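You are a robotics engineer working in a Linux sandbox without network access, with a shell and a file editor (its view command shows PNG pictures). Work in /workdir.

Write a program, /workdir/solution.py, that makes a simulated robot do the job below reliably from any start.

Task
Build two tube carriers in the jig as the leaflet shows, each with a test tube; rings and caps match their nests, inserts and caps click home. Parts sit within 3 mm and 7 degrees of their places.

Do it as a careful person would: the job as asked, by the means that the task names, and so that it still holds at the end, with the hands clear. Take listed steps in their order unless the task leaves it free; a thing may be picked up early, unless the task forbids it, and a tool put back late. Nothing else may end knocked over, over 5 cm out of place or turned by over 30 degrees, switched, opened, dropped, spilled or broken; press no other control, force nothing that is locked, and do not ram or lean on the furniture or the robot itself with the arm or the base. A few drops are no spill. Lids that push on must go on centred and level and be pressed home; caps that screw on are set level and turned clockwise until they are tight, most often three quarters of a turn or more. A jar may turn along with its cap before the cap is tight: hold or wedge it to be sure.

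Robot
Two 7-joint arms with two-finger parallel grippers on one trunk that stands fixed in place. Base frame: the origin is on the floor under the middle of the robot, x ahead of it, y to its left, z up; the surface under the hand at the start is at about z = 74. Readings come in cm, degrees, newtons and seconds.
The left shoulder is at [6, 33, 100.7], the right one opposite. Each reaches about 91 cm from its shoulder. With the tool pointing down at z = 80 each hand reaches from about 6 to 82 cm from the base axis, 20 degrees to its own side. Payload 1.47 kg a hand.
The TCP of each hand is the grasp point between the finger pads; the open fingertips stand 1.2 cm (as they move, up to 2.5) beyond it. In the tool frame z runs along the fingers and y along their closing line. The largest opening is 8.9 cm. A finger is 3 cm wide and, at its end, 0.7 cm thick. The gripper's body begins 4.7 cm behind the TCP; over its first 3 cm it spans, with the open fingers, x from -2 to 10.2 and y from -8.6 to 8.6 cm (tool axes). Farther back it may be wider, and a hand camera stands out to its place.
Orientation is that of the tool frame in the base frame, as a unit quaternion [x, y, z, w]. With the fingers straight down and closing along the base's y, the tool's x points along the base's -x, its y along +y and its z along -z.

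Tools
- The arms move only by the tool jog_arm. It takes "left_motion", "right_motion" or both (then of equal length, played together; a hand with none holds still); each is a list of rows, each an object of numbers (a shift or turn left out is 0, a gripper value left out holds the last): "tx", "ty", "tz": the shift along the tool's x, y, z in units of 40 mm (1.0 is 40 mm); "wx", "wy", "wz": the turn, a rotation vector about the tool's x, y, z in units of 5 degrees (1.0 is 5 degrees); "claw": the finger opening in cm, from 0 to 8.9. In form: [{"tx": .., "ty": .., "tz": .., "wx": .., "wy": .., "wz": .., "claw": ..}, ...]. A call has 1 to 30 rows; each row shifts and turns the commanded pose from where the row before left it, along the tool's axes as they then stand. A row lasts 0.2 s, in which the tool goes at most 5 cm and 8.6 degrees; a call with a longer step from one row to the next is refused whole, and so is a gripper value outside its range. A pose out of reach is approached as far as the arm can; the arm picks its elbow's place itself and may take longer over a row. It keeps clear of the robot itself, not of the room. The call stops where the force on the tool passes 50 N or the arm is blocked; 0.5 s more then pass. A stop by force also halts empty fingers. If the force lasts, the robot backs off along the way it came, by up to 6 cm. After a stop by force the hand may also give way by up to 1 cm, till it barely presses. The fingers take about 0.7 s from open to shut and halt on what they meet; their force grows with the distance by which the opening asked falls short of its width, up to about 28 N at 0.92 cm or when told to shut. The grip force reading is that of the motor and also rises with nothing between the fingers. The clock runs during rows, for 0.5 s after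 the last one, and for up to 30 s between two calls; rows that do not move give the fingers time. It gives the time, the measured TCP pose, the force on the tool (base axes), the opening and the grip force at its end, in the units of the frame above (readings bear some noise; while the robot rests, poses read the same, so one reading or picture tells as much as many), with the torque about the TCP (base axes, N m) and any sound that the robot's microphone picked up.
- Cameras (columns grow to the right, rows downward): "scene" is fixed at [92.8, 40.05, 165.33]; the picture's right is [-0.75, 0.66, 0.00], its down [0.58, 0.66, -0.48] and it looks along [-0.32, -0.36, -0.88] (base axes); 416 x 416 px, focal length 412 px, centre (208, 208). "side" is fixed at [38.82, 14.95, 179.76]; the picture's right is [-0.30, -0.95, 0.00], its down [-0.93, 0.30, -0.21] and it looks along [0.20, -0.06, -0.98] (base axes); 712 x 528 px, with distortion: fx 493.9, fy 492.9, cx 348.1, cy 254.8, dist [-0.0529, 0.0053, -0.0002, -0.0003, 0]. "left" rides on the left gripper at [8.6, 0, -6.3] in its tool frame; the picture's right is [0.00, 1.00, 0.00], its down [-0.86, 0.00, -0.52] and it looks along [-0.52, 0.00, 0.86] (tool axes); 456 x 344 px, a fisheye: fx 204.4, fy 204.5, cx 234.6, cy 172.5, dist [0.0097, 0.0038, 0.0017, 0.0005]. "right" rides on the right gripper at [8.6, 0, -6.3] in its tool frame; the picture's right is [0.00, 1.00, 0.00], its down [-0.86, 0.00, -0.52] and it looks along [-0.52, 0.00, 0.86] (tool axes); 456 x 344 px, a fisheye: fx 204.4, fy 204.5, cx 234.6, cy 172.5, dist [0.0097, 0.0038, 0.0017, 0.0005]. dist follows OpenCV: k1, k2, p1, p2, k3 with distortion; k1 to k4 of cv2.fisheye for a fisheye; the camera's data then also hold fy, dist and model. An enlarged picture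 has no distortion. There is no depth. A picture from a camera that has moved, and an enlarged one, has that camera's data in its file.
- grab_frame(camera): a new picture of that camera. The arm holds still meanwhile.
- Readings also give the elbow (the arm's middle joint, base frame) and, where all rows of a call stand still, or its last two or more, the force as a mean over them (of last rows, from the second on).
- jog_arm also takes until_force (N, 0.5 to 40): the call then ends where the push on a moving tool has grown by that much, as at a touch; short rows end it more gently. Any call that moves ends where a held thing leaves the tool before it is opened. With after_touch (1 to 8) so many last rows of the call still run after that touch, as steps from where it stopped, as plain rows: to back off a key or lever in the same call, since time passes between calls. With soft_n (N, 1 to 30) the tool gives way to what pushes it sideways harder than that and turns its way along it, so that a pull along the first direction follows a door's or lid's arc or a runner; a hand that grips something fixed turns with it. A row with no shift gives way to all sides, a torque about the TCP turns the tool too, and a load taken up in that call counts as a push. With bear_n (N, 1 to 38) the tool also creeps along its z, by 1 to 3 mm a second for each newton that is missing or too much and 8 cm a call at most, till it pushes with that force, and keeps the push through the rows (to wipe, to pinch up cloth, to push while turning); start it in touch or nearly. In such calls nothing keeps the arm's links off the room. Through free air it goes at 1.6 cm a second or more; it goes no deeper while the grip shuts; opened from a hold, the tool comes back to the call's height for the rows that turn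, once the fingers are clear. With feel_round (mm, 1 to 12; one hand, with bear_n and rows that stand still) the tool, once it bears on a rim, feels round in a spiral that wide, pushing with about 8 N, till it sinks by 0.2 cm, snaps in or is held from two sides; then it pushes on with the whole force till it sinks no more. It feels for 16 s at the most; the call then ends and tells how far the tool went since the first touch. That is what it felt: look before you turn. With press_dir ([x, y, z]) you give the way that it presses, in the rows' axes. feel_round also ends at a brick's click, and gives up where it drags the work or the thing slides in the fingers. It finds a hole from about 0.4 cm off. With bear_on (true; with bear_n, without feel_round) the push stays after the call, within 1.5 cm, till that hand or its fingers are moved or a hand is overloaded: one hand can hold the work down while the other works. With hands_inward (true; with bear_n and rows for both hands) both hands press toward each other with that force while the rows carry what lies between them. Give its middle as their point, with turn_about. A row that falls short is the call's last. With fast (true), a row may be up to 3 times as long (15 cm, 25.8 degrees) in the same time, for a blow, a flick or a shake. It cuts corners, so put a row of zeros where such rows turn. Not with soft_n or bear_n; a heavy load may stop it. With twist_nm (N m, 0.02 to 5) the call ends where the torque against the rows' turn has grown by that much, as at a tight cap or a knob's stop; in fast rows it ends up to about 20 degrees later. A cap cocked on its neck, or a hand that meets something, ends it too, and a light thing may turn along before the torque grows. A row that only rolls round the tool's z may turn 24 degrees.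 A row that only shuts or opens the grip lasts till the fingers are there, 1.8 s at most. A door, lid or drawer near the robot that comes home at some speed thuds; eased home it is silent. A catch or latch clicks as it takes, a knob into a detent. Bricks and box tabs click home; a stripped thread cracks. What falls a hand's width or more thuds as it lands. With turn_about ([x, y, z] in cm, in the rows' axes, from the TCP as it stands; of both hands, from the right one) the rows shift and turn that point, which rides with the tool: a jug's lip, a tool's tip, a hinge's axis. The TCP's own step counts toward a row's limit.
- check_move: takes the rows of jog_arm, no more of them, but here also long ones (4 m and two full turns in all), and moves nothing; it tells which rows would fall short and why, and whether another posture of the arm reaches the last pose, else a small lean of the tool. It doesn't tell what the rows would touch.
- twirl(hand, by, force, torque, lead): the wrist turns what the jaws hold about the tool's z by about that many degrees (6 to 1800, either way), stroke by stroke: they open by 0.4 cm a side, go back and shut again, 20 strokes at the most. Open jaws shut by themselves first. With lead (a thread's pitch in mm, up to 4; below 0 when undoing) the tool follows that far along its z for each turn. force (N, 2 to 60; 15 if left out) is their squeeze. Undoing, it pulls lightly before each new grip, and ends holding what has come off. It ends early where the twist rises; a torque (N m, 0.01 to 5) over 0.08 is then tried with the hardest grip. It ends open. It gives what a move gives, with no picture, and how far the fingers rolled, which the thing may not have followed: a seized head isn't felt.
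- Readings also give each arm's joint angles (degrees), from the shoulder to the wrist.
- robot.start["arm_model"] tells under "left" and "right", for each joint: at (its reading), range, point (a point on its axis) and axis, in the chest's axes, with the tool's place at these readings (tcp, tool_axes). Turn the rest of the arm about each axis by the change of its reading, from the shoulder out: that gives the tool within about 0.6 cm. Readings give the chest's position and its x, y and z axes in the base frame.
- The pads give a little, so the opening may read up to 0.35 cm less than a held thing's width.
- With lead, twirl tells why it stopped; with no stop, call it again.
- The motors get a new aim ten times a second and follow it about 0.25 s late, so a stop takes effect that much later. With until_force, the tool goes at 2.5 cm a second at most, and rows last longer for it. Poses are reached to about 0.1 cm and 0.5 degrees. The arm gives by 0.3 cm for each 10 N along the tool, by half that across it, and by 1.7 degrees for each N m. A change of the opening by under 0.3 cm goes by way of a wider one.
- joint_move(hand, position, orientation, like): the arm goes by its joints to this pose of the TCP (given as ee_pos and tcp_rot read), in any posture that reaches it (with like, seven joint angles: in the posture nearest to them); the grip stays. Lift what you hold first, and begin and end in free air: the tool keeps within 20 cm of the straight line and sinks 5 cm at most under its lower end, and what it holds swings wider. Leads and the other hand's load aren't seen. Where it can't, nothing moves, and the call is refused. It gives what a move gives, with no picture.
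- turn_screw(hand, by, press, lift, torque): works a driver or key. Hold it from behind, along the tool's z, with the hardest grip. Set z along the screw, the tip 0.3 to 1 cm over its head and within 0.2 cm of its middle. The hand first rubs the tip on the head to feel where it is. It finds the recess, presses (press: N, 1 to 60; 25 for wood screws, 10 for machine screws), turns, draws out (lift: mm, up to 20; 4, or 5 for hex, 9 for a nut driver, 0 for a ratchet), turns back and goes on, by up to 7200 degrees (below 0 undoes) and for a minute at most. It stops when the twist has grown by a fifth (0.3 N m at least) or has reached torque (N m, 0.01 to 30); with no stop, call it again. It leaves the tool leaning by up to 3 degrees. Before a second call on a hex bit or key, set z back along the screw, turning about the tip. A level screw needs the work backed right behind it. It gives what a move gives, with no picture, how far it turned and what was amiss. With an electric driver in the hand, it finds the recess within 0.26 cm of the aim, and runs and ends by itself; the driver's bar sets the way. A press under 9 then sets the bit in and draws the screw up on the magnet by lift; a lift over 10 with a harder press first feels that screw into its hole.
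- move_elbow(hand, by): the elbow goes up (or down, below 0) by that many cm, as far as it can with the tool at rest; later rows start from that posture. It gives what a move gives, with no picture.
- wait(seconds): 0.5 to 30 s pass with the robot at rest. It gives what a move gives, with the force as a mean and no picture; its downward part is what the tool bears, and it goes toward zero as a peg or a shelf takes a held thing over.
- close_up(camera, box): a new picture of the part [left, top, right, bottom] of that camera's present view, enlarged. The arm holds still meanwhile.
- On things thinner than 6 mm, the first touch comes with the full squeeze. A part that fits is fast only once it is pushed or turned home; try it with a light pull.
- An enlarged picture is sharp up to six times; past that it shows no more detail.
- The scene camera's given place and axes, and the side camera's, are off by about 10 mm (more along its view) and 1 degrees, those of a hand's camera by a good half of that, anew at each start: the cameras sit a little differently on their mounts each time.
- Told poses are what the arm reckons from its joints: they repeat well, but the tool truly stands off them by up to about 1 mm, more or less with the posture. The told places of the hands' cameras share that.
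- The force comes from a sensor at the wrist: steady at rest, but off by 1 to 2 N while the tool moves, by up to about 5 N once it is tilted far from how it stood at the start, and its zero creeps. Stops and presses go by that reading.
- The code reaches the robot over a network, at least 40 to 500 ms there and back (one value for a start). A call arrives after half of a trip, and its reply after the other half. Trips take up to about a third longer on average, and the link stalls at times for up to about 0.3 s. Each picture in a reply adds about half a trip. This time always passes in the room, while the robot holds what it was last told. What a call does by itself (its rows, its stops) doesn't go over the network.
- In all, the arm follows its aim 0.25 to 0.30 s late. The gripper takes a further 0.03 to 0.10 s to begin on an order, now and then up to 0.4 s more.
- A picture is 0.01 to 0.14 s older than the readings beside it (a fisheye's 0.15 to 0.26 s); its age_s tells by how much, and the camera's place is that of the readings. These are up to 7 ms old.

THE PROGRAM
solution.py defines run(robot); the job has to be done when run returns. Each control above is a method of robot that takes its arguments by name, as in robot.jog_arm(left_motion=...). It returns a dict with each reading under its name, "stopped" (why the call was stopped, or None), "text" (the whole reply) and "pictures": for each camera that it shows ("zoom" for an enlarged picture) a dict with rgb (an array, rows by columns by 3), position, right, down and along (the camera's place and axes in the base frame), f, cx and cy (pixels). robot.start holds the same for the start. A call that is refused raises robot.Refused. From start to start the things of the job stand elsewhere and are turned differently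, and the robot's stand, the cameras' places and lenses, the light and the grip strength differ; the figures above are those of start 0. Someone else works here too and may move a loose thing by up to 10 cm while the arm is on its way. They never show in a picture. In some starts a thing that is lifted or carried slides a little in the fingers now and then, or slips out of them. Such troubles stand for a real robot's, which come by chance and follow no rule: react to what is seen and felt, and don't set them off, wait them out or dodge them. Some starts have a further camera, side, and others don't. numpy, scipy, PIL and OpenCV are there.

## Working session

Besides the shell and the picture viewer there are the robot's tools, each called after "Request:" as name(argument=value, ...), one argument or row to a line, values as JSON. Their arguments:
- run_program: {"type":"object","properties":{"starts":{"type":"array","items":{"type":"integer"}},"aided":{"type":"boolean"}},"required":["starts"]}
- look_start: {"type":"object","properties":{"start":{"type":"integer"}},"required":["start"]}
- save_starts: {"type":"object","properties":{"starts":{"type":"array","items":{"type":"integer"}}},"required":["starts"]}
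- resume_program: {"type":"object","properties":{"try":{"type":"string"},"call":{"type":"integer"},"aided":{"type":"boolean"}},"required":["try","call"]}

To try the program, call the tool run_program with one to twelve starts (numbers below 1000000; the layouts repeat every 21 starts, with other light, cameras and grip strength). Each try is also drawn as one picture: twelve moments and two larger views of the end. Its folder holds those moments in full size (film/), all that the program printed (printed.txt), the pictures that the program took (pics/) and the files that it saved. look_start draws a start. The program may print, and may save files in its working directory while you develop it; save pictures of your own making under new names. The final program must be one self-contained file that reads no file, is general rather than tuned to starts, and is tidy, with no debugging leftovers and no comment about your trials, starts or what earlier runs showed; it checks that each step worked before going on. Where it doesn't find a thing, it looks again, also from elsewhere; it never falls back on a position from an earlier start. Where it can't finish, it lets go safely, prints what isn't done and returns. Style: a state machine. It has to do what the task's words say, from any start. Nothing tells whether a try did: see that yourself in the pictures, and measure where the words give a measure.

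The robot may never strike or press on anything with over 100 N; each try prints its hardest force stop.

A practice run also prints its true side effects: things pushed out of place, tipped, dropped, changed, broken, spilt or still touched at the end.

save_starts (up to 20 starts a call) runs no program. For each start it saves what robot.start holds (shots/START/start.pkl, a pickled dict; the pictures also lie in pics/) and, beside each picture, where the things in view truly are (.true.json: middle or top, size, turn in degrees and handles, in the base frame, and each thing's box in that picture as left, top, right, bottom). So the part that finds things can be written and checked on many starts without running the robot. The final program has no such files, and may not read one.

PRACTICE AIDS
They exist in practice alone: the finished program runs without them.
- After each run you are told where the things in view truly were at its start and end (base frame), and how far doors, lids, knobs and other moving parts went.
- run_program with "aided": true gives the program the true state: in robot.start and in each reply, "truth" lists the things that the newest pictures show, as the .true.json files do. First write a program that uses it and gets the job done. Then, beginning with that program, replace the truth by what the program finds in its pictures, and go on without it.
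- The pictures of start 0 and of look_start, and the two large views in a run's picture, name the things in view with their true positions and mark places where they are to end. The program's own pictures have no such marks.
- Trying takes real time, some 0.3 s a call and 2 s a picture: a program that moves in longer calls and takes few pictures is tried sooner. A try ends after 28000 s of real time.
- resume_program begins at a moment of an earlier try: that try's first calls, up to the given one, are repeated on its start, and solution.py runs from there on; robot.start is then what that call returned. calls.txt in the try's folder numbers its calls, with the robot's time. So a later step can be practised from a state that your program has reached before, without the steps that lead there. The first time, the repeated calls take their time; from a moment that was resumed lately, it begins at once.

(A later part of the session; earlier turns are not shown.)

```bash
cd /workdir && cat src/50_bench.py src/55_search.py
```

```text
# ---------------------------------------------------------------- the bench

@dataclass(eq=False)
class Part:
    kind: Kind
    colour: str
    solid: Solid

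    def __str__(self):
        return f"{self.colour} {self.kind.name}"


@dataclass(eq=False)
class Nest:
    colour: str
    solid: Solid
    parts: dict = field(default_factory=dict)

    def seat(self, kind):
        """Where a part of this kind belongs."""
        return Solid(kind.shape, self.solid.at(kind.seat))

    def guide(self, kind):
        """What a part of this kind fits onto: a part or the nest itself."""
        return self.parts.get(kind.guide, self)

    def shift(self, way):
        for thing in [self, *self.parts.values()]:
            thing.solid = thing.solid.moved(way)


class Chart:
    """The bench from above: for each cell, whether bare table shows there."""

    CELL, CORNER, EXTENT = 0.2, np.array([26.0, -68.0]), np.array([80.0, 136.0])

    def __init__(self, views):
        cells = np.indices((self.EXTENT / self.CELL).astype(int)).transpose(1, 2, 0)
        self.places = np.dstack([self.CORNER + cells * self.CELL, np.full(cells.shape[:2], TABLE + TRAY_FLOOR)])
        nearest = np.full(cells.shape[:2], np.inf)
        self.bare = np.zeros(cells.shape[:2], bool)
        for view in views:
            pixels, distance = view.project(self.places), np.linalg.norm(self.places - view.eye, axis=2)
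            better = ((pixels >= 0) & (pixels <= view.size - 1)).all(2) & (distance < nearest)
            nearest[better], self.bare[better] = distance[better], view.coloured(pixels, "table")[better]
        self.seen = np.isfinite(nearest)

    def limits(self):
        """The lowest and the highest x and y of the table."""
        xs, ys = self.places[self.bare.mean(1) > 0.25, 0, 0], self.places[0, self.bare.mean(0) > 0.25, 1]
        return np.array([xs.min(), ys.min()]), np.array([xs.max(), ys.max()])

    def trays(self):
        """The places where a tray's rectangle has tray inside its border and table outside."""
        covered, bare = (self.seen & ~self.bare).astype(np.float32), self.bare.astype(np.float32)
        span = int((np.hypot(*TRAY_SIZE) / 2 + 1.5) / self.CELL)
        offsets = (np.indices((2 * span + 1,) * 2).transpose(1, 2, 0) - span) * self.CELL
        best, headings = np.zeros(covered.shape, np.float32), np.zeros(covered.shape)
        for heading in np.arange(0, 180, 1.5):
            outside = (abs(offsets @ frame_about(UP, level(heading))[:2, :2]) - np.array(TRAY_SIZE) / 2).max(2)
            inner, outer = (outside < 0) & (outside > -1.2), (outside >= 0) & (outside < 1.2)
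            scores = cv2.filter2D(covered, -1, inner / inner.sum()) + cv2.filter2D(bare, -1, outer / outer.sum()) - 1
            headings[scores > best], best = heading, np.maximum(best, scores)
        trays = []
        while best.max() > 0.6:
            cell = np.unravel_index(best.argmax(), best.shape)
            trays.append(slab(self.places[cell], headings[cell], TRAY_SIZE, TRAY_RIM))
            cv2.circle(best, (int(cell[1]), int(cell[0])), span, 0.0, -1)
        return trays

    def leaflet(self, trays):
        """The leaning leaflet, placed by the straight front edge of the largest thing that is not a tray."""
        low, high = self.limits()
        covered = self.seen & ~self.bare & ((self.places[..., :2] > low + 2) & (self.places[..., :2] < high - 2)).all(2)
        for tray in trays:
            covered &= (abs((self.places - tray.origin) @ tray.axes)[..., :2] > tray.high[:2] + 0.5).any(2)
        covered = cv2.morphologyEx(covered.astype(np.uint8), cv2.MORPH_CLOSE, np.ones((5, 5), np.uint8))
        covered = cv2.morphologyEx(covered, cv2.MORPH_OPEN, np.ones((27, 27), np.uint8))
        _, labels, stats, _ = cv2.connectedComponentsWithStats(covered)
        if len(stats) < 2 or stats[1:, cv2.CC_STAT_AREA].max() * self.CELL ** 2 < 200:
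            return None
        points = self.places[labels == 1 + stats[1:, cv2.CC_STAT_AREA].argmax()] * [1, 1, 0] + TABLE * UP
        headings = np.arange(-30, 30, 0.5)
        shallow = [np.ptp(np.percentile(points @ level(heading), [0.2, 6])) for heading in headings]
        heading = headings[np.argmin(shallow)]
        back, across, lean = level(heading), level(heading - 90), np.radians(LEAFLET_LEAN)
        front = np.percentile(points @ back, 0.5)
        ends = points[points @ back < front + 3.5] @ across
        slope = np.sin(lean) * back + np.cos(lean) * UP
        return Block(front * back + TABLE * UP, np.column_stack([across, slope, np.cross(across, slope)]),
                     np.array([ends.min(), 0, -LEAFLET_DEPTH]), np.array([ends.max(), LEAFLET_LENGTH, 0.2]))


class Bench:
    """Where everything on the bench is believed to be."""

    def __init__(self):
        self.nests, self.loose, self.holders = [], [], []
        self.trays, self.leaflet, self.limits = [], None, None

    def chart(self, views):
        chart = Chart(views)
        self.limits, self.trays = chart.limits(), chart.trays()
        self.leaflet = chart.leaflet(self.trays)

    @property
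    def jig(self):
        one, other = (nest.solid.base for nest in self.nests)
        return slab((one + other) / 2, heading_of(other - one), JIG_SIZE, JIG_TOP)

    def floor(self, point):
        """The height of the surface under the point."""
        if self.nests and self.jig.covers(point, -0.4):
            return TABLE + JIG_TOP
        return TABLE + TRAY_FLOOR * any(tray.covers(point) for tray in self.trays)

    def on_table(self, point, margin=0.0):
        return bool(np.all((point[:2] > self.limits[0] + margin) & (point[:2] < self.limits[1] - margin)))

    def solids(self, *but):
        """The solids on the bench, without those of the given parts and nests."""
        things = self.loose + [thing for nest in self.nests for thing in [nest, *nest.parts.values()]]
        return [thing.solid for thing in things if thing not in but] + self.holders

    def blockers(self, near, *but):
        """What may stand in a camera's way near the point."""
        return [solid for solid in self.solids(*but) if apart(solid.middle, near) < 13]

    def obstacles(self, *but):
        """Points on everything that a hand must keep clear of."""
        points = [solid.skin() for solid in self.solids(*but)] + [tray.top(0.3, rim=0.7) for tray in self.trays]
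        if self.nests:
            points.append(self.jig.top(0.45))
        if self.leaflet:
            face = self.leaflet.top(1.0)
            points += [face, self.leaflet.top(1.0, rim=0) * [1, 1, 0] + (TABLE + 0.3) * UP]
        return np.vstack(points or [np.zeros((1, 3))])


# ---------------------------------------------------------------- finding things

SURE, LIKELY, POSSIBLE = 0.56, 0.45, 0.28         # qualities of fits


def colour_share(view, solid, colour, blockers=()):
    """The share of the solid's surface in view that has this colour."""
    points = solid.faces(view.eye, 0.25)
    points = points[view.shows(points, blockers)]
    return float(view.coloured(view.project(points), colour).mean()) if len(points) else 0.0


def standing_out(view, solid):
    """The share of the solid's surroundings in the picture whose colour differs from that of its surface."""
    hull = cv2.convexHull(view.project(solid.skin()).astype(np.float32))[:, 0]
    around = np.vstack([np.linspace(a, b, int(np.linalg.norm(b - a)) + 1) for a, b in zip(hull, np.roll(hull, -1, 0))])
    around += unit(around - hull.mean(0)) * 0.35 / view.pixel_size(solid.middle)
    own = np.median(view.tints(view.project(solid.faces(view.eye, 0.25))), axis=1)
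    unlike = abs(np.transpose(view.tints(around)) - own) > [0.06 + 0.4 * abs(own[0] - 0.1), 0.15, 0.08 + 2 * abs(own[0] - 0.22)]
    return float(unlike.any(1).mean())


def locate(view, solid, colour, reach, spread, blockers=(), axes=np.eye(3), depths=(0,)):
    """The best fit of a solid of this colour within `reach` of where it is expected, tried at each depth."""
    best, ray = Fit(solid, 0.0, 0.0, np.eye(3)), unit(solid.middle - view.eye)
    for depth in depths:
        for _, guess in slide(view, solid.moved(depth * ray), reach, blockers, 2):
            fit = refine(view, guess, spread, blockers, axes)
            fit.quality *= min(1.0, colour_share(view, fit.solid, colour, blockers) / 0.7)
            best = max(best, fit, key=lambda f: f.quality)
    return best


def locate_held(view, hand, expected, colour):
    """The fit of a part between the fingers, where it may have slid or swung."""
    widths, pads = (5, 3.5, 2.5, 1.6, 1.2, 1.0), hand.point + (tip_depth(hand.opening) - 0.4) * hand.axes[:, 2]
    best = refine(view, expected, [0.07, 0.04, 0.06, 0.5, 2, 0.5], axes=hand.axes, widths=widths)
    best.quality += 0.08
    if best.quality > 0.72 and np.linalg.norm(best.solid.middle - expected.middle) < 0.2:
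        return best
    for swing, sag in itertools.product(range(-40, 41, 10), (0, 0.5, 1.0)):
        turn = Rotation.from_rotvec(np.radians(swing) * hand.axes[:, 1])
        swung = Solid(expected.shape, pads + turn.apply(expected.base - pads) - sag * UP, turn.apply(expected.axis))
        for _, guess in slide(view, swung, 1.5):
            guess = guess.moved(-hand.axes[:, 1] * ((guess.middle - swung.middle) @ hand.axes[:, 1]))
            fit = refine(view, guess, [0.3, 0.06, 0.4, 0.5, 8, 0.5], axes=hand.axes, widths=widths)
            fit.quality *= min(1.0, colour_share(view, fit.solid, colour) / 0.7, fit.in_view / 0.4)
            best = max(best, fit, key=lambda f: f.quality)
    return best


def resting_poses(shape, posture):
    """The ways in which a shape rests on a level surface, with its middle over the origin."""
    if posture == "upright":
        return [Solid(shape, np.zeros(3))]
    if posture == "inverted":
        return [Solid(shape, shape.height * UP, -UP)]
    pitches = np.radians(np.arange(-20, 20.5, 0.5))[:, None]
    radii, heights = shape.profile[:, 0], shape.profile[:, 1] - shape.height / 2
    middles = (radii * np.cos(pitches) - heights * np.sin(pitches)).max(1)
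    pitch = pitches[middles.argmin(), 0]
    axes = [np.cos(pitch) * level(heading) + np.sin(pitch) * UP for heading in range(0, 360, 15)]
    return [Solid(shape, middles.min() * UP - axis * shape.height / 2, axis) for axis in axes]


def seeds(view, shape, colour, pitch):
    """Pixels about `pitch` apart that have enough edges of this colour round them for the shape."""
    pixel = view.pixel_size(view.on_level(view.size / 2, TABLE))
    pixels = np.indices(view.size[::-1]).transpose(1, 2, 0)[..., ::-1]
    tinted = cv2.dilate(view.coloured(pixels, colour).astype(np.uint8), np.ones((3, 3), np.uint8)) > 0
    edges = tinted & (np.linalg.norm(view.slopes(1)[0], axis=2) > 0.55)
    window, step = int((2 * shape.radius + pitch) / pixel), max(int(pitch / pixel), 3)
    counts = cv2.boxFilter(edges.astype(np.float32), -1, (window, window), normalize=False)
    grid = np.s_[step // 2::step, step // 2::step]
    return pixels[grid][counts[grid] > 7 * shape.radius / pixel]


def search(views, bench, shape, colour, posture="upright", floor=None, known=(), depths=(0,)):
    """Fits of the shape in the views, best first. Places that the known solids take up are left out."""
    floor, poses, guesses = floor or bench.floor, resting_poses(shape, posture), []
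    for view in views:
        for pixel in seeds(view, shape, colour, 1.6):
            place = view.on_level(pixel, TABLE + poses[0].middle[2])
            place = view.on_level(pixel, floor(place) + poses[0].middle[2])
            hidden = bench.leaflet and bench.leaflet.hides(place[None], view.eye)[0]
            if hidden or not bench.on_table(place) or any(overlap(shape, place, solid, 1.2) for solid in known):
                continue
            matches = [match for pose in poses[:12] for match in slide(view, pose.moved(place - pose.middle), 0.9)]
            score, solid = max(matches, key=lambda match: match[0], default=(0.0, None))
            if score > 0.25 and colour_share(view, solid, colour) > 0.25:
                guesses.append((score, view, solid))
    fits, tried = [], []
    for _, view, solid in sorted(guesses, key=lambda guess: -guess[0]):
        if len(tried) < 30 and all(apart(solid.middle, place) > 0.6 for place in tried):
            tried.append(solid.middle)
            place = view.on_level(view.project(solid.middle), floor(solid.middle) + poses[0].middle[2])
            fits.append(judge(views, solid.moved(place - solid.middle), colour, known, depths))
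    fits = [fit for fit in fits if not any(overlap(shape, fit.solid.middle, solid) for solid in known)]
    return sorted(fits, key=lambda fit: -fit.quality)


def judge(views, solid, colour, known=(), depths=(0,)):
    """The solid's fit to all the views that show it: its mean pose and its mean quality."""
    blockers = [other for other in known if apart(other.middle, solid.middle) < 8]
    spread = [0.3, 0.3, 0.02 + max(depths) / 2, 0, 0, 0 if abs(solid.axis[2]) > 0.9 else 10]
    views = [view for view in views if view.shows(solid.middle[None])[0]]
    fits = [locate(view, solid, colour, 0.5, spread, blockers, depths=depths) for view in views]
    weights = np.array([fit.in_view ** 4 for fit in fits])
    if weights.sum() < 0.1:
        return Fit(solid, 0.0, 0.0, np.eye(3))
    qualities = np.array([fit.quality * (0.4 + 0.6 * standing_out(view, fit.solid)) for view, fit in zip(views, fits)])
    trust = weights * qualities ** 4 + 1e-9
    solid = Solid(solid.shape, trust @ [fit.solid.base for fit in fits] / trust.sum(), unit(trust @ [fit.solid.axis for fit in fits]))
    return Fit(solid, float(weights @ qualities / (weights.sum() + 0.1)), float(weights.max()), np.eye(3))


def sighted(views, bench, thing):
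    """Whether one of the views shows the part or the nest about where it is believed to be."""
    blockers = bench.blockers(thing.solid.middle, thing)
    return any(locate(view, thing.solid, thing.colour, 0.7, [0.3, 0.3, 0.1, 2, 2, 0], blockers).quality > LIKELY for view in views)


def is_seated(solid, seat):
    off = solid.middle - seat.middle
    return np.hypot(*off[:2]) < 0.55 and abs(off[2]) < 0.3 and angle_between(solid.axis, seat.axis) < 3.5


def overlap(shape, middle, solid, tolerance=0.3):
    """Whether a shape with this middle would take up the solid's place."""
    along = np.clip((middle - solid.base) @ solid.axis, 0, solid.shape.height)
    return apart(middle, solid.at(along)) < shape.radius + solid.shape.radius - tolerance


def find_nests(views, bench):
    """The best pair of a yellow and a blue nest that lie as far apart as the jig has them."""
    colours = KINDS["cap"].colours
    found = [[fit for view in views
              for fit in search([view], bench, NEST, colour, floor=lambda _: TABLE + JIG_TOP, depths=(-1.5, 0, 1.5))]
             for colour in colours]
    pairs = [pair for pair in itertools.product(*found) if min(fit.quality for fit in pair) > 0.2
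             and abs(apart(pair[0].solid.base, pair[1].solid.base) - NEST_GAP) < 2.5]
    best = max(pairs, key=lambda pair: pair[0].quality + pair[1].quality, default=())
    return [Nest(colour, Solid(NEST, np.array([*fit.solid.base[:2], TABLE + JIG_TOP]))) for colour, fit in zip(colours, best)]


def find_holders(views, bench):
    """The empty tube holders that are part of one of the trays."""
    pairs = [[judge(views, Solid(HOLDER, tray.origin + tray.axes @ [way * x, way * y, TRAY_FLOOR]), "black") for x, y in HOLDER_PLACES]
             for tray in bench.trays for way in (1, -1)]
    pairs = [pair for pair in pairs if pair[0].quality + pair[1].quality > 0.5]
    return [fit.solid for fit in max(pairs, key=lambda pair: pair[0].quality + pair[1].quality, default=[])]


def fit_mount(camera, sightings, nests):
    """Solves for the camera's mount and the nests' places from (view, nest, fit) sightings, and gives the misfit."""
    terms = []
    for view, nest, fit in sightings:
        seen = (fit.solid.middle - view.eye) @ view.axes
        spread = np.linalg.inv(view.axes.T @ fit.information @ view.axes) + 0.025 ** 2 * np.eye(3) + np.outer(seen, seen) * 0.006 ** 2
        terms.append((view, nests.index(nest), seen, np.linalg.cholesky(np.linalg.inv(spread)).T))
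    believed = np.array([nest.solid.middle for nest in nests])

    def misfits(values):
        turn, places = Rotation.from_rotvec(values[3:6]).as_matrix(), values[6:].reshape(-1, 3)
        found = [root @ (((places[index] - view.told_eye) @ view.told_axes - values[:3]) @ turn - seen)
                 for view, index, seen, root in terms]
        return np.concatenate([*found, values[:6] / [0.4, 0.4, 0.8, 0.012, 0.012, 0.012],
                               ((places - believed) / [3, 3, 0.02]).ravel()])

    solution = least_squares(misfits, np.concatenate([camera.mount, believed.ravel()]), loss="soft_l1", f_scale=2)
    camera.mount = solution.x[:6]
    for nest, place in zip(nests, solution.x[6:].reshape(-1, 3)):
        nest.shift((place - nest.solid.middle) * [1, 1, 0])
    return float(np.sqrt(np.mean(solution.fun[:3 * len(terms)] ** 2)))
```

```bash
cd /workdir && cat src/60_plan.py
```

```text
# ---------------------------------------------------------------- planning

TWISTS = np.arange(-140, 141, 10)
TILTS = (0, -8, 8, -16, 16, -24, 24, -32, 32, -42, -52, -60)
CORNERS = np.array(list(itertools.product((0, 1), repeat=3)))


def boxes_for(closed, opening, held=None):
    """The hand's boxes, with the fingers swept from one opening to the other, and a box round what it holds."""
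    boxes = np.concatenate([hand_boxes(opening), finger_boxes(closed)[[0, 4]]])
    if held is not None:
        boxes = np.concatenate([boxes, [[held.skin().min(0), held.skin().max(0)]]])
    return boxes


def box_corners(pose, boxes):
    return pose.point + boxes[:, CORNERS, np.arange(3)].reshape(-1, 3) @ pose.axes.T


def lowest(pose, boxes):
    return box_corners(pose, boxes)[:, 2].min()


def clearance(pose, boxes, obstacles, limits=None):
    """The least distance, up to 3 cm, from the boxes to the obstacles and to the walls round the table."""
    corners = box_corners(pose, boxes)
    points = obstacles[((obstacles > corners.min(0) - 3) & (obstacles < corners.max(0) + 3)).all(1)]
    points = ((points - pose.point) @ pose.axes)[:, None]
    gaps = np.maximum(np.maximum(boxes[:, 0] - points, points - boxes[:, 1]), 0)
    gap = np.sqrt((gaps ** 2).sum(2).min(initial=9.0))
    if limits is None:
        return gap
    return min(gap, (limits[1] - corners[:, :2]).min(), corners[:, 1].min() - limits[0][1])


def crowding(gap):
    """The cost of passing something this closely."""
    return np.inf if gap < 0.12 else 6 * max(1 - gap, 0) ** 2 + 0.3 * max(2 - gap, 0)


def path(hand, bench, goal, boxes, headroom, but=()):
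    """Poses up, across and down to the goal, crossing as low as the obstacles and the headroom allow."""
    start, obstacles = hand.pose, bench.obstacles(*but)
    for height in np.arange(min(start.point[2], goal.point[2]), TABLE + 36, 1.0):
        up, over = (pose.moved(max(height - pose.point[2], 0) * UP) for pose in (start, goal))
        across = hand.route(up, over)
        steps = (pose for a, b in zip([up, *across], across) for pose in [a, *straight(a, b, 2.0)])
        if all(lowest(pose, boxes) > TABLE + headroom and clearance(pose, boxes, obstacles) > 1.2 for pose in steps):
            break
    rise = straight(start, up, 3.0) + [up] if up.point[2] > start.point[2] else []
    sink = [over] + straight(over, goal, 3.0) if over.point[2] > goal.point[2] else []
    return rise + across + sink


def viewpoint(hand, bench, target, twist, tilt, distance):
    """A pose, clear above everything, whose camera looks at the target about as asked."""
    eye, axes = hand.lens_mount
    boxes, obstacles = hand_boxes(8.9), bench.obstacles()
    for farther, lean in sorted(itertools.product(range(0, 16, 2), range(-24, 48, 8)), key=lambda c: 3 * c[0] + abs(c[1])):
        pose = Pose(target, hand.bearing(target) + 180 + twist * (1 - abs(lean) / 60), np.clip(tilt - lean, -50, 0))
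        pose = pose.moved(-pose.axes @ (eye + (distance + farther) * axes[:, 2]))
        if hand.reaches(pose) and lowest(pose, boxes) > TABLE + 9.3 and clearance(pose, boxes, obstacles, bench.limits) > 2:
            return pose
    return None


def grip_pose(point, depth, heading, tilt, width, aside):
    """The pose whose pads reach `depth` below the point, with the point amid the pads' stretch at its height."""
    pose, slope = Pose(point, heading, tilt), np.tan(np.radians(max(abs(tilt), 0.01)))
    way = 1 if tilt >= 0 else -1
    ahead = (min(depth / slope, 2 * PAD * np.cos(np.radians(tilt))) - min(depth * slope, 3)) / 2
    corner = point - depth * UP - (way * ahead + aside) * level(heading)
    return Pose(corner - pose.axes @ [way * PAD, 0, tip_depth(width)], heading, tilt)


def grasps(hand, bench, part):
    """(cost, pose, width) for the ways in which the hand might take the part, not yet checked for room."""
    kind, solid = part.kind, part.solid
    floor, lying = bench.floor(solid.middle), abs(solid.axis[2]) < 0.7
    if solid.axis[2] > 0.7:
        point, depth, width = solid.at(kind.grip), kind.depth, kind.width
    elif lying:
        point, width = solid.at(kind.side_grip), 2 * kind.shape.radius
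        depth = min(point[2] - floor - 0.12, 1.0)
    else:
        point, width = solid.at(min(kind.shape.height / 2, 0.6)), kind.shape.width_at(min(kind.shape.height / 2, 0.6))
        depth = min(point[2] - floor - 0.12, 0.6)
    headings = heading_of(solid.axis) + np.array([0, 180]) if lying else hand.bearing(point) + 180 + TWISTS
    for heading, tilt in itertools.product(headings, TILTS):
        for aside in {0: (0, -0.7, 0.7), TILTS[-1]: (0, 0.8 * depth)}.get(tilt, (0,)):
            pose = grip_pose(point, depth, heading, tilt, width, aside)
            if hand.reaches(pose, 0.1):
                strain = 6 * max(1 - hand.slack(pose), 0)
                yield abs(tilt) / 10 + (hand.twist(pose) / 110) ** 2 + abs(aside) + strain, pose, width


def upright_tilt(kind, held):
    """The tool's tilt at which the held part stands upright."""
    tilt = np.degrees(np.arctan2(-held.axis[0], -held.axis[2]))
    return wrap(tilt + 180) if kind.symmetric and abs(tilt + 15) > 90 else tilt


def put_pose(held, place, heading, tilt):
    """The pose that has the held solid's middle over the place and its lowest point at the place's height."""
    solid = out_of_tool(held, np.zeros(3), tool_axes(heading, tilt))
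    return Pose(place - [*solid.middle[:2], solid.skin()[:, 2].min()], heading, tilt)


def best_put(hand, bench, part, held, width, place, tilt, nest=None, avoid=()):
    """(cost, pose) for the best way to put the held part at the place with this tilt."""
    best = np.inf, None
    if not -64 < tilt < 36:
        return best
    stack = [nest, *nest.parts.values()] if nest else []
    others, boxes = bench.obstacles(part, *stack), boxes_for(width, width + RELEASE)
    under = np.vstack([thing.solid.skin() for thing in stack] or [np.zeros((1, 3))])
    first = put_pose(held, place, 0, tilt)
    if lowest(first, boxes) < bench.floor(place) + 0.08 or clearance(first, boxes, under) < 0.03:
        return best
    for twist in sorted(TWISTS, key=abs):
        pose = put_pose(held, place, hand.bearing(place) + 180 + twist, tilt)
        cost = (twist / 110) ** 2 + sum(2.0 for heading in avoid if abs(wrap(pose.heading - heading)) < 40)
        if cost < best[0] and hand.reaches(pose) and hand.reaches(pose.moved(5 * UP)):
            eye = pose.point + pose.axes @ hand.lens_mount[0] + 2 * UP
            sight = circle(2.0, 1.0, 1.0) + place
            cost += crowding(clearance(pose, boxes, others, bench.limits) - 0.3)
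            cost += 4 * sum(solid.hides(sight, eye).mean() for solid in bench.blockers(place, part, *stack))
            best = min(best, (cost, pose), key=lambda option: option[0])
    return best


def hover_pose(hand, bench, held, put, guide, lift):
    """A pose near the put pose and above it, from where the camera sees the guide past the held part."""
    boxes, obstacles, best = boxes_for(hand.opening, hand.opening, held), bench.obstacles(), (np.inf, put.moved(lift * UP))
    ahead, left = level(put.heading), level(put.heading + 90)
    for higher, forward, aside in itertools.product((0, 1.5, 3), np.arange(0, 4.1, 0.5), (0, -1.5, 1.5, -3, 3)):
        way = higher * UP + forward * ahead + aside * left
        pose, cost = put.moved(lift * UP + way), 0.05 * np.linalg.norm(way * [1, 1, 1.5]) + 0.03 * abs(aside)
        if cost < best[0] and hand.reaches(pose):
            eye = pose.point + pose.axes @ hand.lens_mount[0]
            points, _, weights = guide.edges(eye, 0.3)
            hidden = out_of_tool(held, pose.point, pose.axes).hides(points, eye)
            for low, high in finger_boxes(hand.opening):
                hidden |= Block(pose.point, pose.axes, low, high).hides(points, eye)
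            cost += weights @ hidden / weights.sum()
            if cost < best[0] and clearance(pose, boxes, obstacles, bench.limits) > 0.7:
                best = cost, pose
    return best[1]


def free_place(hands, bench, near, *but):
    """A bare spot on the table, near the solid, that both hands reach and that leaves room for a hand."""
    obstacles = bench.obstacles(*but)[::5]
    places = [np.array([x, y, TABLE]) for x in range(38, 62, 2) for y in range(-24, 25, 2)]
    places = [place for place in places if bench.floor(place) == TABLE]

    def cost(place):
        room = np.hypot(*(obstacles - place)[:, :2].T).min()
        far = max(apart(place, hand.shoulder) for hand in hands)
        return 10 * max(9 - room, 0) + 3 * max(far - 64, 0) + 0.1 * apart(place, near.middle)

    return min(places, key=cost)


@dataclass
class Plan:
    """One trip of a part: to its nest, or to a spot on the table from where it can be taken in a better way."""

    cost: float
    hand: Hand
    part: Part
    grasp: Pose
    width: float
    opening: float
    place: np.ndarray
    put: Pose
    to_nest: bool


def plan_trip(hands, bench, part, nest, tried=()):
    """The cheapest trip for the part, or None. Grasps like the `tried` poses cost more."""
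    obstacles, spot, seat = bench.obstacles(part), free_place(hands, bench, part.solid, part), nest.seat(part.kind).base
    options = [(cost + sum(1.5 for old in tried if abs(wrap(pose.heading - old.heading)) < 35), hand, pose, width)
               for hand in hands for cost, pose, width in grasps(hand, bench, part)]
    best, puts = None, {}
    for cost, hand, pose, width in sorted(options, key=lambda option: option[0]):
        if best and cost >= best.cost:
            break
        room, opening = min((crowding(clearance(pose, boxes_for(width, width + spare), obstacles, bench.limits)) + extra,
                             width + spare) for spare, extra in ((1.5, 0), (0.8, 0.7)))
        if lowest(pose, hand_boxes(width)) < bench.floor(part.solid.middle) + 0.05 or cost + room >= (best.cost if best else np.inf):
            continue
        held = into_tool(part.solid, pose.point, pose.axes)
        tilt = upright_tilt(part.kind, held)
        for extra, place, turn in ((0, seat, 0), (8, spot, 0), (20, spot, 90), (20, spot, -90)):
            key = (hand.side, round(tilt), turn, extra, round(held.middle[0], 1))
            if key not in puts and not (best and cost + room + extra >= best.cost):
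                puts[key] = best_put(hand, bench, part, held, width, place, wrap(tilt + turn), None if extra else nest)
            more, put = puts.get(key, (np.inf, None))
            gain = not extra or apart(part.solid.middle, spot) > 6 or abs(pose.tilt - wrap(tilt + turn)) > 45
            if gain and cost + room + extra + more < (best.cost if best else np.inf):
                best = Plan(cost + room + extra + more, hand, part, pose, width, opening, place, put, not extra)
    return best
```

```bash
cd /workdir && cat src/70_builder.py
```

```text
# ---------------------------------------------------------------- the job

SEARCH_ORDER = ("insert", "marker ring", "cap", "body", "foot", "ballast ring", "tube")
# Survey stops: the cameras' x, the left one's y, the right one's y, and the stretch of x that they picture.
TILES = ((38, 42, -14, 30, 64), (58, 42, -14, 59, 94), (58, 14, -42, 59, 94), (38, 14, -42, 30, 64))
# Views of the jig that calibrate a camera: the wrist's twist, the tool's tilt and the distance.
CALIBRATION_VIEWS = ((0, -20, 28), (-75, 0, 21), (0, -31, 20), (75, 0, 21))
HOVER = 4.0


class State(Enum):
    SURVEY = auto()       # picture the whole bench
    CALIBRATE = auto()    # measure the hand cameras' mounts against the nests
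    SEARCH = auto()       # find the parts that are not accounted for
    CHOOSE = auto()       # pick the next step of the leaflet and plan its trip
    INSPECT = auto()      # look at the part from just above
    GRASP = auto()
    CARRY = auto()
    ALIGN = auto()        # measure the held part against what it fits onto
    SEAT = auto()
    SET_DOWN = auto()     # put the part on the table, to take it in a better way
    CHECK = auto()        # see that the released part sits in its place
    LOOK_ROUND = auto()   # picture the place where a part went missing
    REVIEW = auto()       # see where the jig is and that all that was put in is still there
    FINISH = auto()
    DONE = auto()


class Builder:
    """The state machine. Each state is the method of its name, which returns the next state."""

    def __init__(self, robot):
        self.link, self.bench = Link(robot), Bench()
        self.hands = [Hand(self.link, "left"), Hand(self.link, "right")]
        self.hand = self.hands[0]
        self.views, self.calibrated, self.surveys = [], False, 0
        self.kind = self.nest = self.part = self.plan = self.held = self.lost_at = None
        self.aim, self.attempts, self.tried, self.misses, self.rounds = None, Counter(), [], [], 0
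        self.reviewed, self.in_doubt, self.trouble = False, False, None

    def run(self):
        state = State.SURVEY
        while state is not State.DONE:
            try:
                state = getattr(self, state.name.lower())()
            except self.link.robot.Refused as refusal:
                state = State.DONE if state is State.FINISH else self.give_up(f"the robot refused a call: {refusal}")

    def give_up(self, trouble):
        self.trouble = trouble
        return State.FINISH

    # ------------------------------------------------------------ moving about

    def travel(self, goal, opening=None):
        """Takes the working hand to the goal: high over everything when it is empty, low when it holds a part."""
        hand = self.hand
        boxes = boxes_for(hand.opening, max(hand.opening, opening or 0), self.held)
        near = apart(hand.point, goal.point) < 5
        headroom = 1.8 if self.held or near else 9.0
        hand.play(hand.rows(path(hand, self.bench, goal, boxes, headroom), opening) + [{}])
        return hand.is_at(goal)

    def park(self):
        hand = self.hand
        if not hand.is_at(hand.rest) and not self.travel(hand.rest):
            hand.shift(max(TABLE + 20 - hand.point[2], 0) * UP)
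            hand.take_posture(hand.rest, hand.posture(hand.rest, 0))

    def work_with(self, hand, *goals):
        """Makes this the working hand, with the other one out of its way and its own joints ready for the goals."""
        self.hand = self.hands[hand is self.hands[0]]
        self.park()
        self.hand = hand
        goals = [goal.moved(3 * UP) for goal in goals]
        if hand.strain(hand.joints, [hand.pose, *goals]) > 95:
            self.park()
            postures = [hand.posture(hand.rest, roll) for roll in (0, -15, 15, -30, 30, -45, 45)]
            hand.take_posture(hand.rest, min(postures, key=lambda joints: max(hand.strain(joints, [hand.rest, *goals]), 70)))

    def look_at(self, place, radius, twist=0, tilt=-12, distance=21):
        """A picture round the place from above, or None if no hand gets there."""
        for hand in sorted(self.hands, key=lambda h: apart(h.shoulder, place) - 8 * (h is self.hand)):
            pose = viewpoint(hand, self.bench, place, twist, tilt, distance)
            if pose:
                self.work_with(hand, pose)
                self.travel(pose, 8.9)
                return hand.look(np.vstack([circle(radius, 0, 1.0) + place, place + 5 * UP]))
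        return None

    def look_close(self, *solids, margin=0.9):
        points = np.vstack([solid.skin() for solid in solids])
        return self.hand.look(np.vstack([points + margin * way for way in (*np.eye(3)[:2], *-np.eye(3)[:2])]))

    # ------------------------------------------------------------ finding things

    def survey(self):
        if self.surveys >= 4:
            return self.give_up("the jig was not found" if not self.bench.nests else "a part was not found")
        offset = np.array([0, (0, 4, -4, 2)[self.surveys], self.surveys])
        self.surveys += 1
        for self.hand in self.hands if self.views else []:
            self.park()
            self.hand.take_posture(self.hand.rest, self.hand.posture(self.hand.rest, 0))
        self.views = []
        for x, *ys, near, far in TILES:
            goals = [Pose(np.array([x - 4.1, y, TABLE + 27]) + offset, 180, -31) for y in ys]
            self.link.play({hand.side: hand.rows(hand.route(hand.pose, goal), 8.9) for hand, goal in zip(self.hands, goals)})
            for hand, goal in zip(self.hands, goals):
                corners = itertools.product(np.linspace(near, far, 3), goal.point[1] + np.array([-18, 0, 18]), [TABLE])
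                self.views.append(hand.look(list(corners)))
        if self.calibrated:
            return State.SEARCH
        for hand in self.hands:
            pixels = [view.rgb.reshape(-1, 3) for view in self.views if view.camera is hand.camera]
            hand.camera.table_colour = np.median(np.vstack(pixels), axis=0)
        self.bench.nests = []
        self.bench.chart(self.views)
        self.bench.nests = find_nests(self.views, self.bench)
        return State.CALIBRATE if self.bench.nests else State.SURVEY

    def calibrate(self):
        nests = self.bench.nests
        for hand in self.hands:
            poses = [viewpoint(hand, self.bench, self.bench.jig.origin + JIG_TOP * UP, *view) for view in CALIBRATION_VIEWS]
            poses, sightings, misfit = [pose for pose in poses if pose], [], np.inf
            self.work_with(hand, *poses)
            for pose in poses:
                if self.travel(pose):
                    reach, depths = (1.2, (-0.4, 0, 0.4)) if sightings else (3.0, np.arange(-2.4, 2.5, 0.6))
                    view = self.look_close(*(nest.solid for nest in nests), margin=reach)
                    fits = [locate(view, nest.solid, nest.colour, reach, [0.5, 0.5, 0.8, 1, 1, 0], depths=depths) for nest in nests]
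                    sightings += [(view, nest, fit) for nest, fit in zip(nests, fits) if fit.quality > SURE]
                    misfit = fit_mount(hand.camera, sightings, nests)
            if len(sightings) < 5 or misfit > 2.5:
                return State.SURVEY
        for view in self.views:
            view.correct(view.camera.mount)
        self.bench.chart(self.views)
        self.bench.holders = find_holders(self.views, self.bench)
        self.calibrated, self.surveys = True, 1
        return State.SEARCH

    def missing(self):
        """The kinds and colours of the parts that are not accounted for."""
        parts = self.bench.loose + [part for nest in self.bench.nests for part in nest.parts.values()]
        wanted = Counter((name, KINDS[name].colour_for(nest.colour)) for name in SEARCH_ORDER for nest in self.bench.nests)
        return wanted - Counter((part.kind.name, part.colour) for part in parts)

    def search(self):
        bench, doubts = self.bench, []
        for name, colour in self.missing():
            for fit in search(self.views, bench, KINDS[name].shape, colour, known=bench.solids()):
                if fit.quality > SURE:
                    self.adopt(name, colour, fit.solid)
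                elif fit.quality > POSSIBLE:
                    doubts.append((fit, name, colour))
        self.resolve(doubts)
        if self.missing() and self.surveys == 1:
            return State.SURVEY
        self.resolve([(fit, name, colour) for name, colour in self.missing() for posture in KINDS[name].postures[1:]
                      for fit in search(self.views, bench, KINDS[name].shape, colour, posture, known=bench.solids())
                      if fit.quality > POSSIBLE])
        return State.SURVEY if self.missing() and self.surveys < 2 else State.CHOOSE

    def adopt(self, name, colour, solid):
        if self.missing()[name, colour] and not any(overlap(solid.shape, solid.middle, other) for other in self.bench.solids()):
            self.bench.loose.append(Part(KINDS[name], colour, solid))

    def resolve(self, doubts):
        """Takes a closer look at the best doubtful fits, as long as such parts are missing."""
        looks = Counter()
        for fit, name, colour in sorted(doubts, key=lambda doubt: -doubt[0].quality):
            taken = any(overlap(fit.solid.shape, fit.solid.middle, solid) for solid in self.bench.solids())
            if self.missing()[name, colour] and looks[name, colour] < 3 and not taken:
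                looks[name, colour] += 1
                view = self.look_at(fit.solid.middle, 4.5, twist=40 * (-1) ** self.surveys)
                solid = view and self.identify(view, KINDS[name], colour)
                if solid:
                    self.adopt(name, colour, solid)

    def identify(self, view, kind, colour, *but):
        """The part of this kind that a close picture shows in any posture, or None."""
        fits = []
        for posture in kind.postures:
            if not fits or fits[0].quality < SURE:
                fits += search([view], self.bench, kind.shape, colour, posture, known=self.bench.solids(*but))
                fits.sort(key=lambda fit: -fit.quality)
        return fits[0].solid if fits and fits[0].quality > LIKELY else None

    def lose(self, place):
        """Gives up the belief about where the part is."""
        if self.part in self.bench.loose:
            self.bench.loose.remove(self.part)
        self.held, self.lost_at, self.surveys = None, np.array([*place[:2], TABLE]), 0
        return State.LOOK_ROUND

    def look_round(self):
        views = [self.look_at(self.lost_at, 15, twist, -28, 29) for twist in (0, 70)]
        self.views = [view for view in views if view]
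        return State.SEARCH

    # ------------------------------------------------------------ fetching a part

    def steps_left(self):
        return [(kind, nest) for kind in KINDS.values() for nest in self.bench.nests if kind.name not in nest.parts]

    def choose(self):
        steps = self.steps_left()
        if self.in_doubt or not (steps or self.reviewed):
            return State.REVIEW
        if not steps:
            return State.FINISH
        if steps[0] != (self.kind, self.nest):
            (self.kind, self.nest), self.tried = steps[0], []
        self.attempts[self.kind.name, self.nest.colour] += 1
        if self.attempts[self.kind.name, self.nest.colour] > 14:
            return self.give_up(f"the {self.kind.name} could not be put in")
        parts = [part for part in self.bench.loose if part.kind is self.kind and part.colour == self.kind.colour_for(self.nest.colour)]
        if not parts:
            return State.SURVEY
        plans = [plan for part in parts if (plan := plan_trip(self.hands, self.bench, part, self.nest, self.tried))]
        if not plans:
            return self.give_up(f"no hand can take the {parts[0]}")
        self.plan = min(plans, key=lambda plan: plan.cost)
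        self.part = self.plan.part
        return State.INSPECT

    def inspect(self):
        plan, part, expected = self.plan, self.part, self.part.solid
        self.work_with(plan.hand, plan.grasp, plan.put)
        if not self.travel(plan.grasp.moved(HOVER * UP), plan.opening):
            self.tried.append(plan.grasp)
            return State.CHOOSE
        view = self.look_close(expected, margin=1.3)
        turn = 0 if abs(expected.axis[2]) > 0.9 else 8
        fit = locate(view, expected, part.colour, 1.1, [0.3, 0.3, 0.02, 0, 0, turn], self.bench.blockers(expected.middle, part))
        solid = fit.solid if fit.quality > LIKELY else self.identify(view, part.kind, part.colour, part)
        if solid is None:
            return self.lose(expected.middle)
        part.solid = solid
        if apart(solid.middle, expected.middle) > 0.8 or angle_between(solid.axis, expected.axis) > 4:
            return State.CHOOSE
        plan.grasp = plan.grasp.moved((solid.middle - expected.middle) * [1, 1, 0])
        return State.GRASP

    def grasp(self):
        hand, plan = self.hand, self.plan
        hand.shift(plan.grasp.point - hand.point + 2.6 * UP)
        hand.shift(plan.grasp.point - hand.point, step=0.5, until_force=6)
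        if hand.point[2] < plan.grasp.point[2] + 0.25:
            hand.grip(0)
            if -0.45 < hand.opening - plan.width < 0.3:
                held = into_tool(self.part.solid, hand.point, hand.axes)
                axis = unit(held.axis * [1, 0, 1])
                self.held = Solid(held.shape, held.middle * [1, 0, 1] - axis * held.shape.height / 2, axis)
                self.bench.loose.remove(self.part)
                self.misses, self.rounds = [], 0
                self.link.sounds.clear()
                return State.CARRY
            hand.grip(plan.opening)
        self.tried.append(plan.grasp)
        hand.shift(HOVER * UP)
        return State.CHOOSE

    def in_hand(self):
        return out_of_tool(self.held, self.hand.point, self.hand.axes)

    def holding(self):
        return self.hand.opening > self.plan.width - 0.6

    def dropped(self):
        """The part has left the fingers. Over its nest it may have fallen into its place."""
        place, self.held = self.in_hand().middle, None
        self.hand.grip(self.plan.width + RELEASE)
        self.hand.shift(2 * UP)
        return State.CHECK if apart(place, self.nest.solid.base) < 2 else self.lose(place)

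    def carry(self):
        put = put_pose(self.held, self.plan.place, self.plan.put.heading, self.plan.put.tilt)
        goal = put.moved(1.5 * UP)
        if self.plan.to_nest:
            goal = hover_pose(self.hand, self.bench, self.held, put, self.nest.guide(self.kind).solid, self.kind.entry + 1.2)
        for _ in range(3):
            arrived = self.travel(goal)
            if not self.holding():
                return self.dropped()
            if arrived:
                return State.ALIGN if self.plan.to_nest else State.SET_DOWN
            self.work_with(self.hand, goal)
        return self.give_up(f"the way with the {self.part} is blocked")

    def redirect(self, to_nest):
        """Plans anew where to put the held part: in its nest, if that is asked and can be done, or else on the table."""
        hand, plan, tilt = self.hand, self.plan, upright_tilt(self.kind, self.held)
        options = [(self.nest.seat(self.kind).base, tilt, self.nest)] if to_nest else []
        spot = free_place(self.hands, self.bench, self.in_hand())
        for place, tilt, nest in options + [(spot, tilt, None), (spot, hand.pose.tilt, None), (spot, 0, None)]:
            _, put = best_put(hand, self.bench, self.part, self.held, plan.width, place, tilt, nest, self.misses)
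            if put:
                plan.place, plan.put, plan.to_nest = place, put, nest is not None
                return State.CARRY
        return self.give_up(f"there is no room to put the {self.part} down")

    def lower_and_let_go(self):
        """Puts the held part on the surface under it and gives its pose there."""
        floor = self.bench.floor(self.in_hand().middle)
        self.hand.shift((floor - self.in_hand().skin()[:, 2].min() - 0.6) * UP, step=0.2, until_force=3)
        solid = self.in_hand()
        self.let_go()
        return solid.moved((floor - solid.skin()[:, 2].min()) * UP)

    def set_down(self):
        self.part.solid = self.lower_and_let_go()
        self.bench.loose.append(self.part)
        return State.CHOOSE

    def let_go(self):
        self.hand.grip(self.plan.width + RELEASE)
        self.held = None
        self.hand.shift(HOVER * UP)

    # ------------------------------------------------------------ putting it in

    def align(self):
        hand, kind, guide = self.hand, self.kind, self.nest.guide(self.kind)
        view = self.look_close(self.in_hand(), guide.solid)
        held = locate_held(view, hand, self.in_hand(), self.part.colour)
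        self.rounds += 1
        if held.quality < LIKELY or self.rounds > 4:
            return self.redirect(to_nest=False)
        self.held = into_tool(held.solid, hand.point, hand.axes)
        if abs(upright_tilt(kind, self.held) - hand.pose.tilt) > 3:
            return self.redirect(to_nest=True)
        blockers = [held.solid] + self.bench.blockers(guide.solid.middle, guide)
        lean = 2.0 if kind.guide == "tube" else 0.2
        target = locate(view, guide.solid, guide.colour, 0.7, [0.2, 0.2, 0.02, lean, lean, 0], blockers)
        if target.quality < LIKELY:
            self.in_doubt = True
            return self.redirect(to_nest=False)
        self.aim = target.solid.at(self.nest.seat(kind).base[2] + kind.entry - target.solid.base[2])
        return State.SEAT

    def underside(self):
        solid = self.in_hand()
        return solid.middle - solid.axis * np.sign(solid.axis[2]) * solid.shape.height / 2

    def gap(self):
        """How far the held part is above its seat."""
        return self.underside()[2] - self.nest.seat(self.kind).base[2]

    def sink(self, force):
        self.hand.shift(-max(self.gap() + 0.03 * force + 0.4, 0.3) * UP, step=0.2, until_force=force)

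    def clicked(self):
        return [sound for sound in self.link.sounds if sound in ("snap", "click", "pop")][-1:] not in ([], ["pop"])

    def seat(self):
        hand, kind, way = self.hand, self.kind, self.aim - self.underside()
        hand.shift(way * [1, 1, 0], (way[2] + 0.4) * UP)
        hand.shift((self.aim - self.underside()) * [1, 1, 0] - 0.1 * UP)
        if self.holding():
            self.sink(7)
        if self.holding() and self.gap() > kind.play and not self.clicked():
            hand.play([{}] * 3, bear_n=10, feel_round=3, press_dir=(-UP @ hand.axes).tolist())
            self.sink(7)
        for force in (11, 15):
            if self.holding() and kind.clicks and self.gap() < 0.6 and not self.clicked():
                self.sink(force)
        if not self.holding():
            return self.dropped()
        if self.clicked() if kind.clicks else self.gap() < kind.play + 0.1:
            self.let_go()
            return State.CHECK
        self.misses.append(hand.pose.heading)
        hand.shift((kind.entry + 1.0 - self.gap()) * UP, step=0.5)
        return self.redirect(to_nest=True) if self.holding() else self.dropped()

    def check(self):
        seat = self.nest.seat(self.kind)
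        view = self.look_close(seat)
        fit = locate(view, seat, self.part.colour, 0.6, [0.2, 0.2, 0.3, 2, 2, 0], self.bench.blockers(seat.middle))
        if fit.quality < LIKELY:
            self.in_doubt = True
            return self.lose(seat.middle)
        if self.clicked() if self.kind.clicks else is_seated(fit.solid, seat):
            self.part.solid, self.nest.parts[self.kind.name], self.reviewed = seat, self.part, False
        else:
            self.part.solid = fit.solid
            self.bench.loose.append(self.part)
        return State.CHOOSE

    def review(self):
        bench, self.in_doubt, self.reviewed = self.bench, False, True
        views = [view for twist in (-45, 45) if (view := self.look_at(bench.jig.origin + 4 * UP, 8, twist, -4, 23))]
        if not all(sighted(views, bench, nest) for nest in bench.nests):
            views = [view for twist in (0, 70) if (view := self.look_at(bench.jig.origin, 18, twist, -28, 33))]
            nests = find_nests(views, bench)
            if not nests:
                return self.give_up("the jig was not found")
            for nest, found in zip(bench.nests, nests):
                nest.shift(found.solid.base - nest.solid.base)
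        for nest in bench.nests:
            for part in reversed(list(nest.parts.values())):
                if not sighted(views, bench, part):
                    del nest.parts[part.kind.name]
                elif part.kind.name != "marker ring":
                    break
        self.views, self.surveys = views, 0
        return State.SEARCH if self.missing() else State.CHOOSE

    def finish(self):
        if self.held and self.holding():
            if self.bench.jig.covers(self.in_hand().middle, 3):
                spot = free_place(self.hands, self.bench, self.in_hand())
                self.travel(put_pose(self.held, spot + 1.5 * UP, self.hand.pose.heading, self.hand.pose.tilt))
            self.lower_and_let_go()
        for self.hand in self.hands:
            self.park()
        return State.DONE

    def report(self):
        left = [f"{kind.name} in the {nest.colour} nest" for kind, nest in self.steps_left()]
        if self.trouble:
            print(f"Stopped, since {self.trouble}. Not done: {', '.join(left) or 'the whole job'}.")
        else:
            print("Both carriers are built.")


def run(robot):
    builder = Builder(robot)
    builder.run()
    builder.report()
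```

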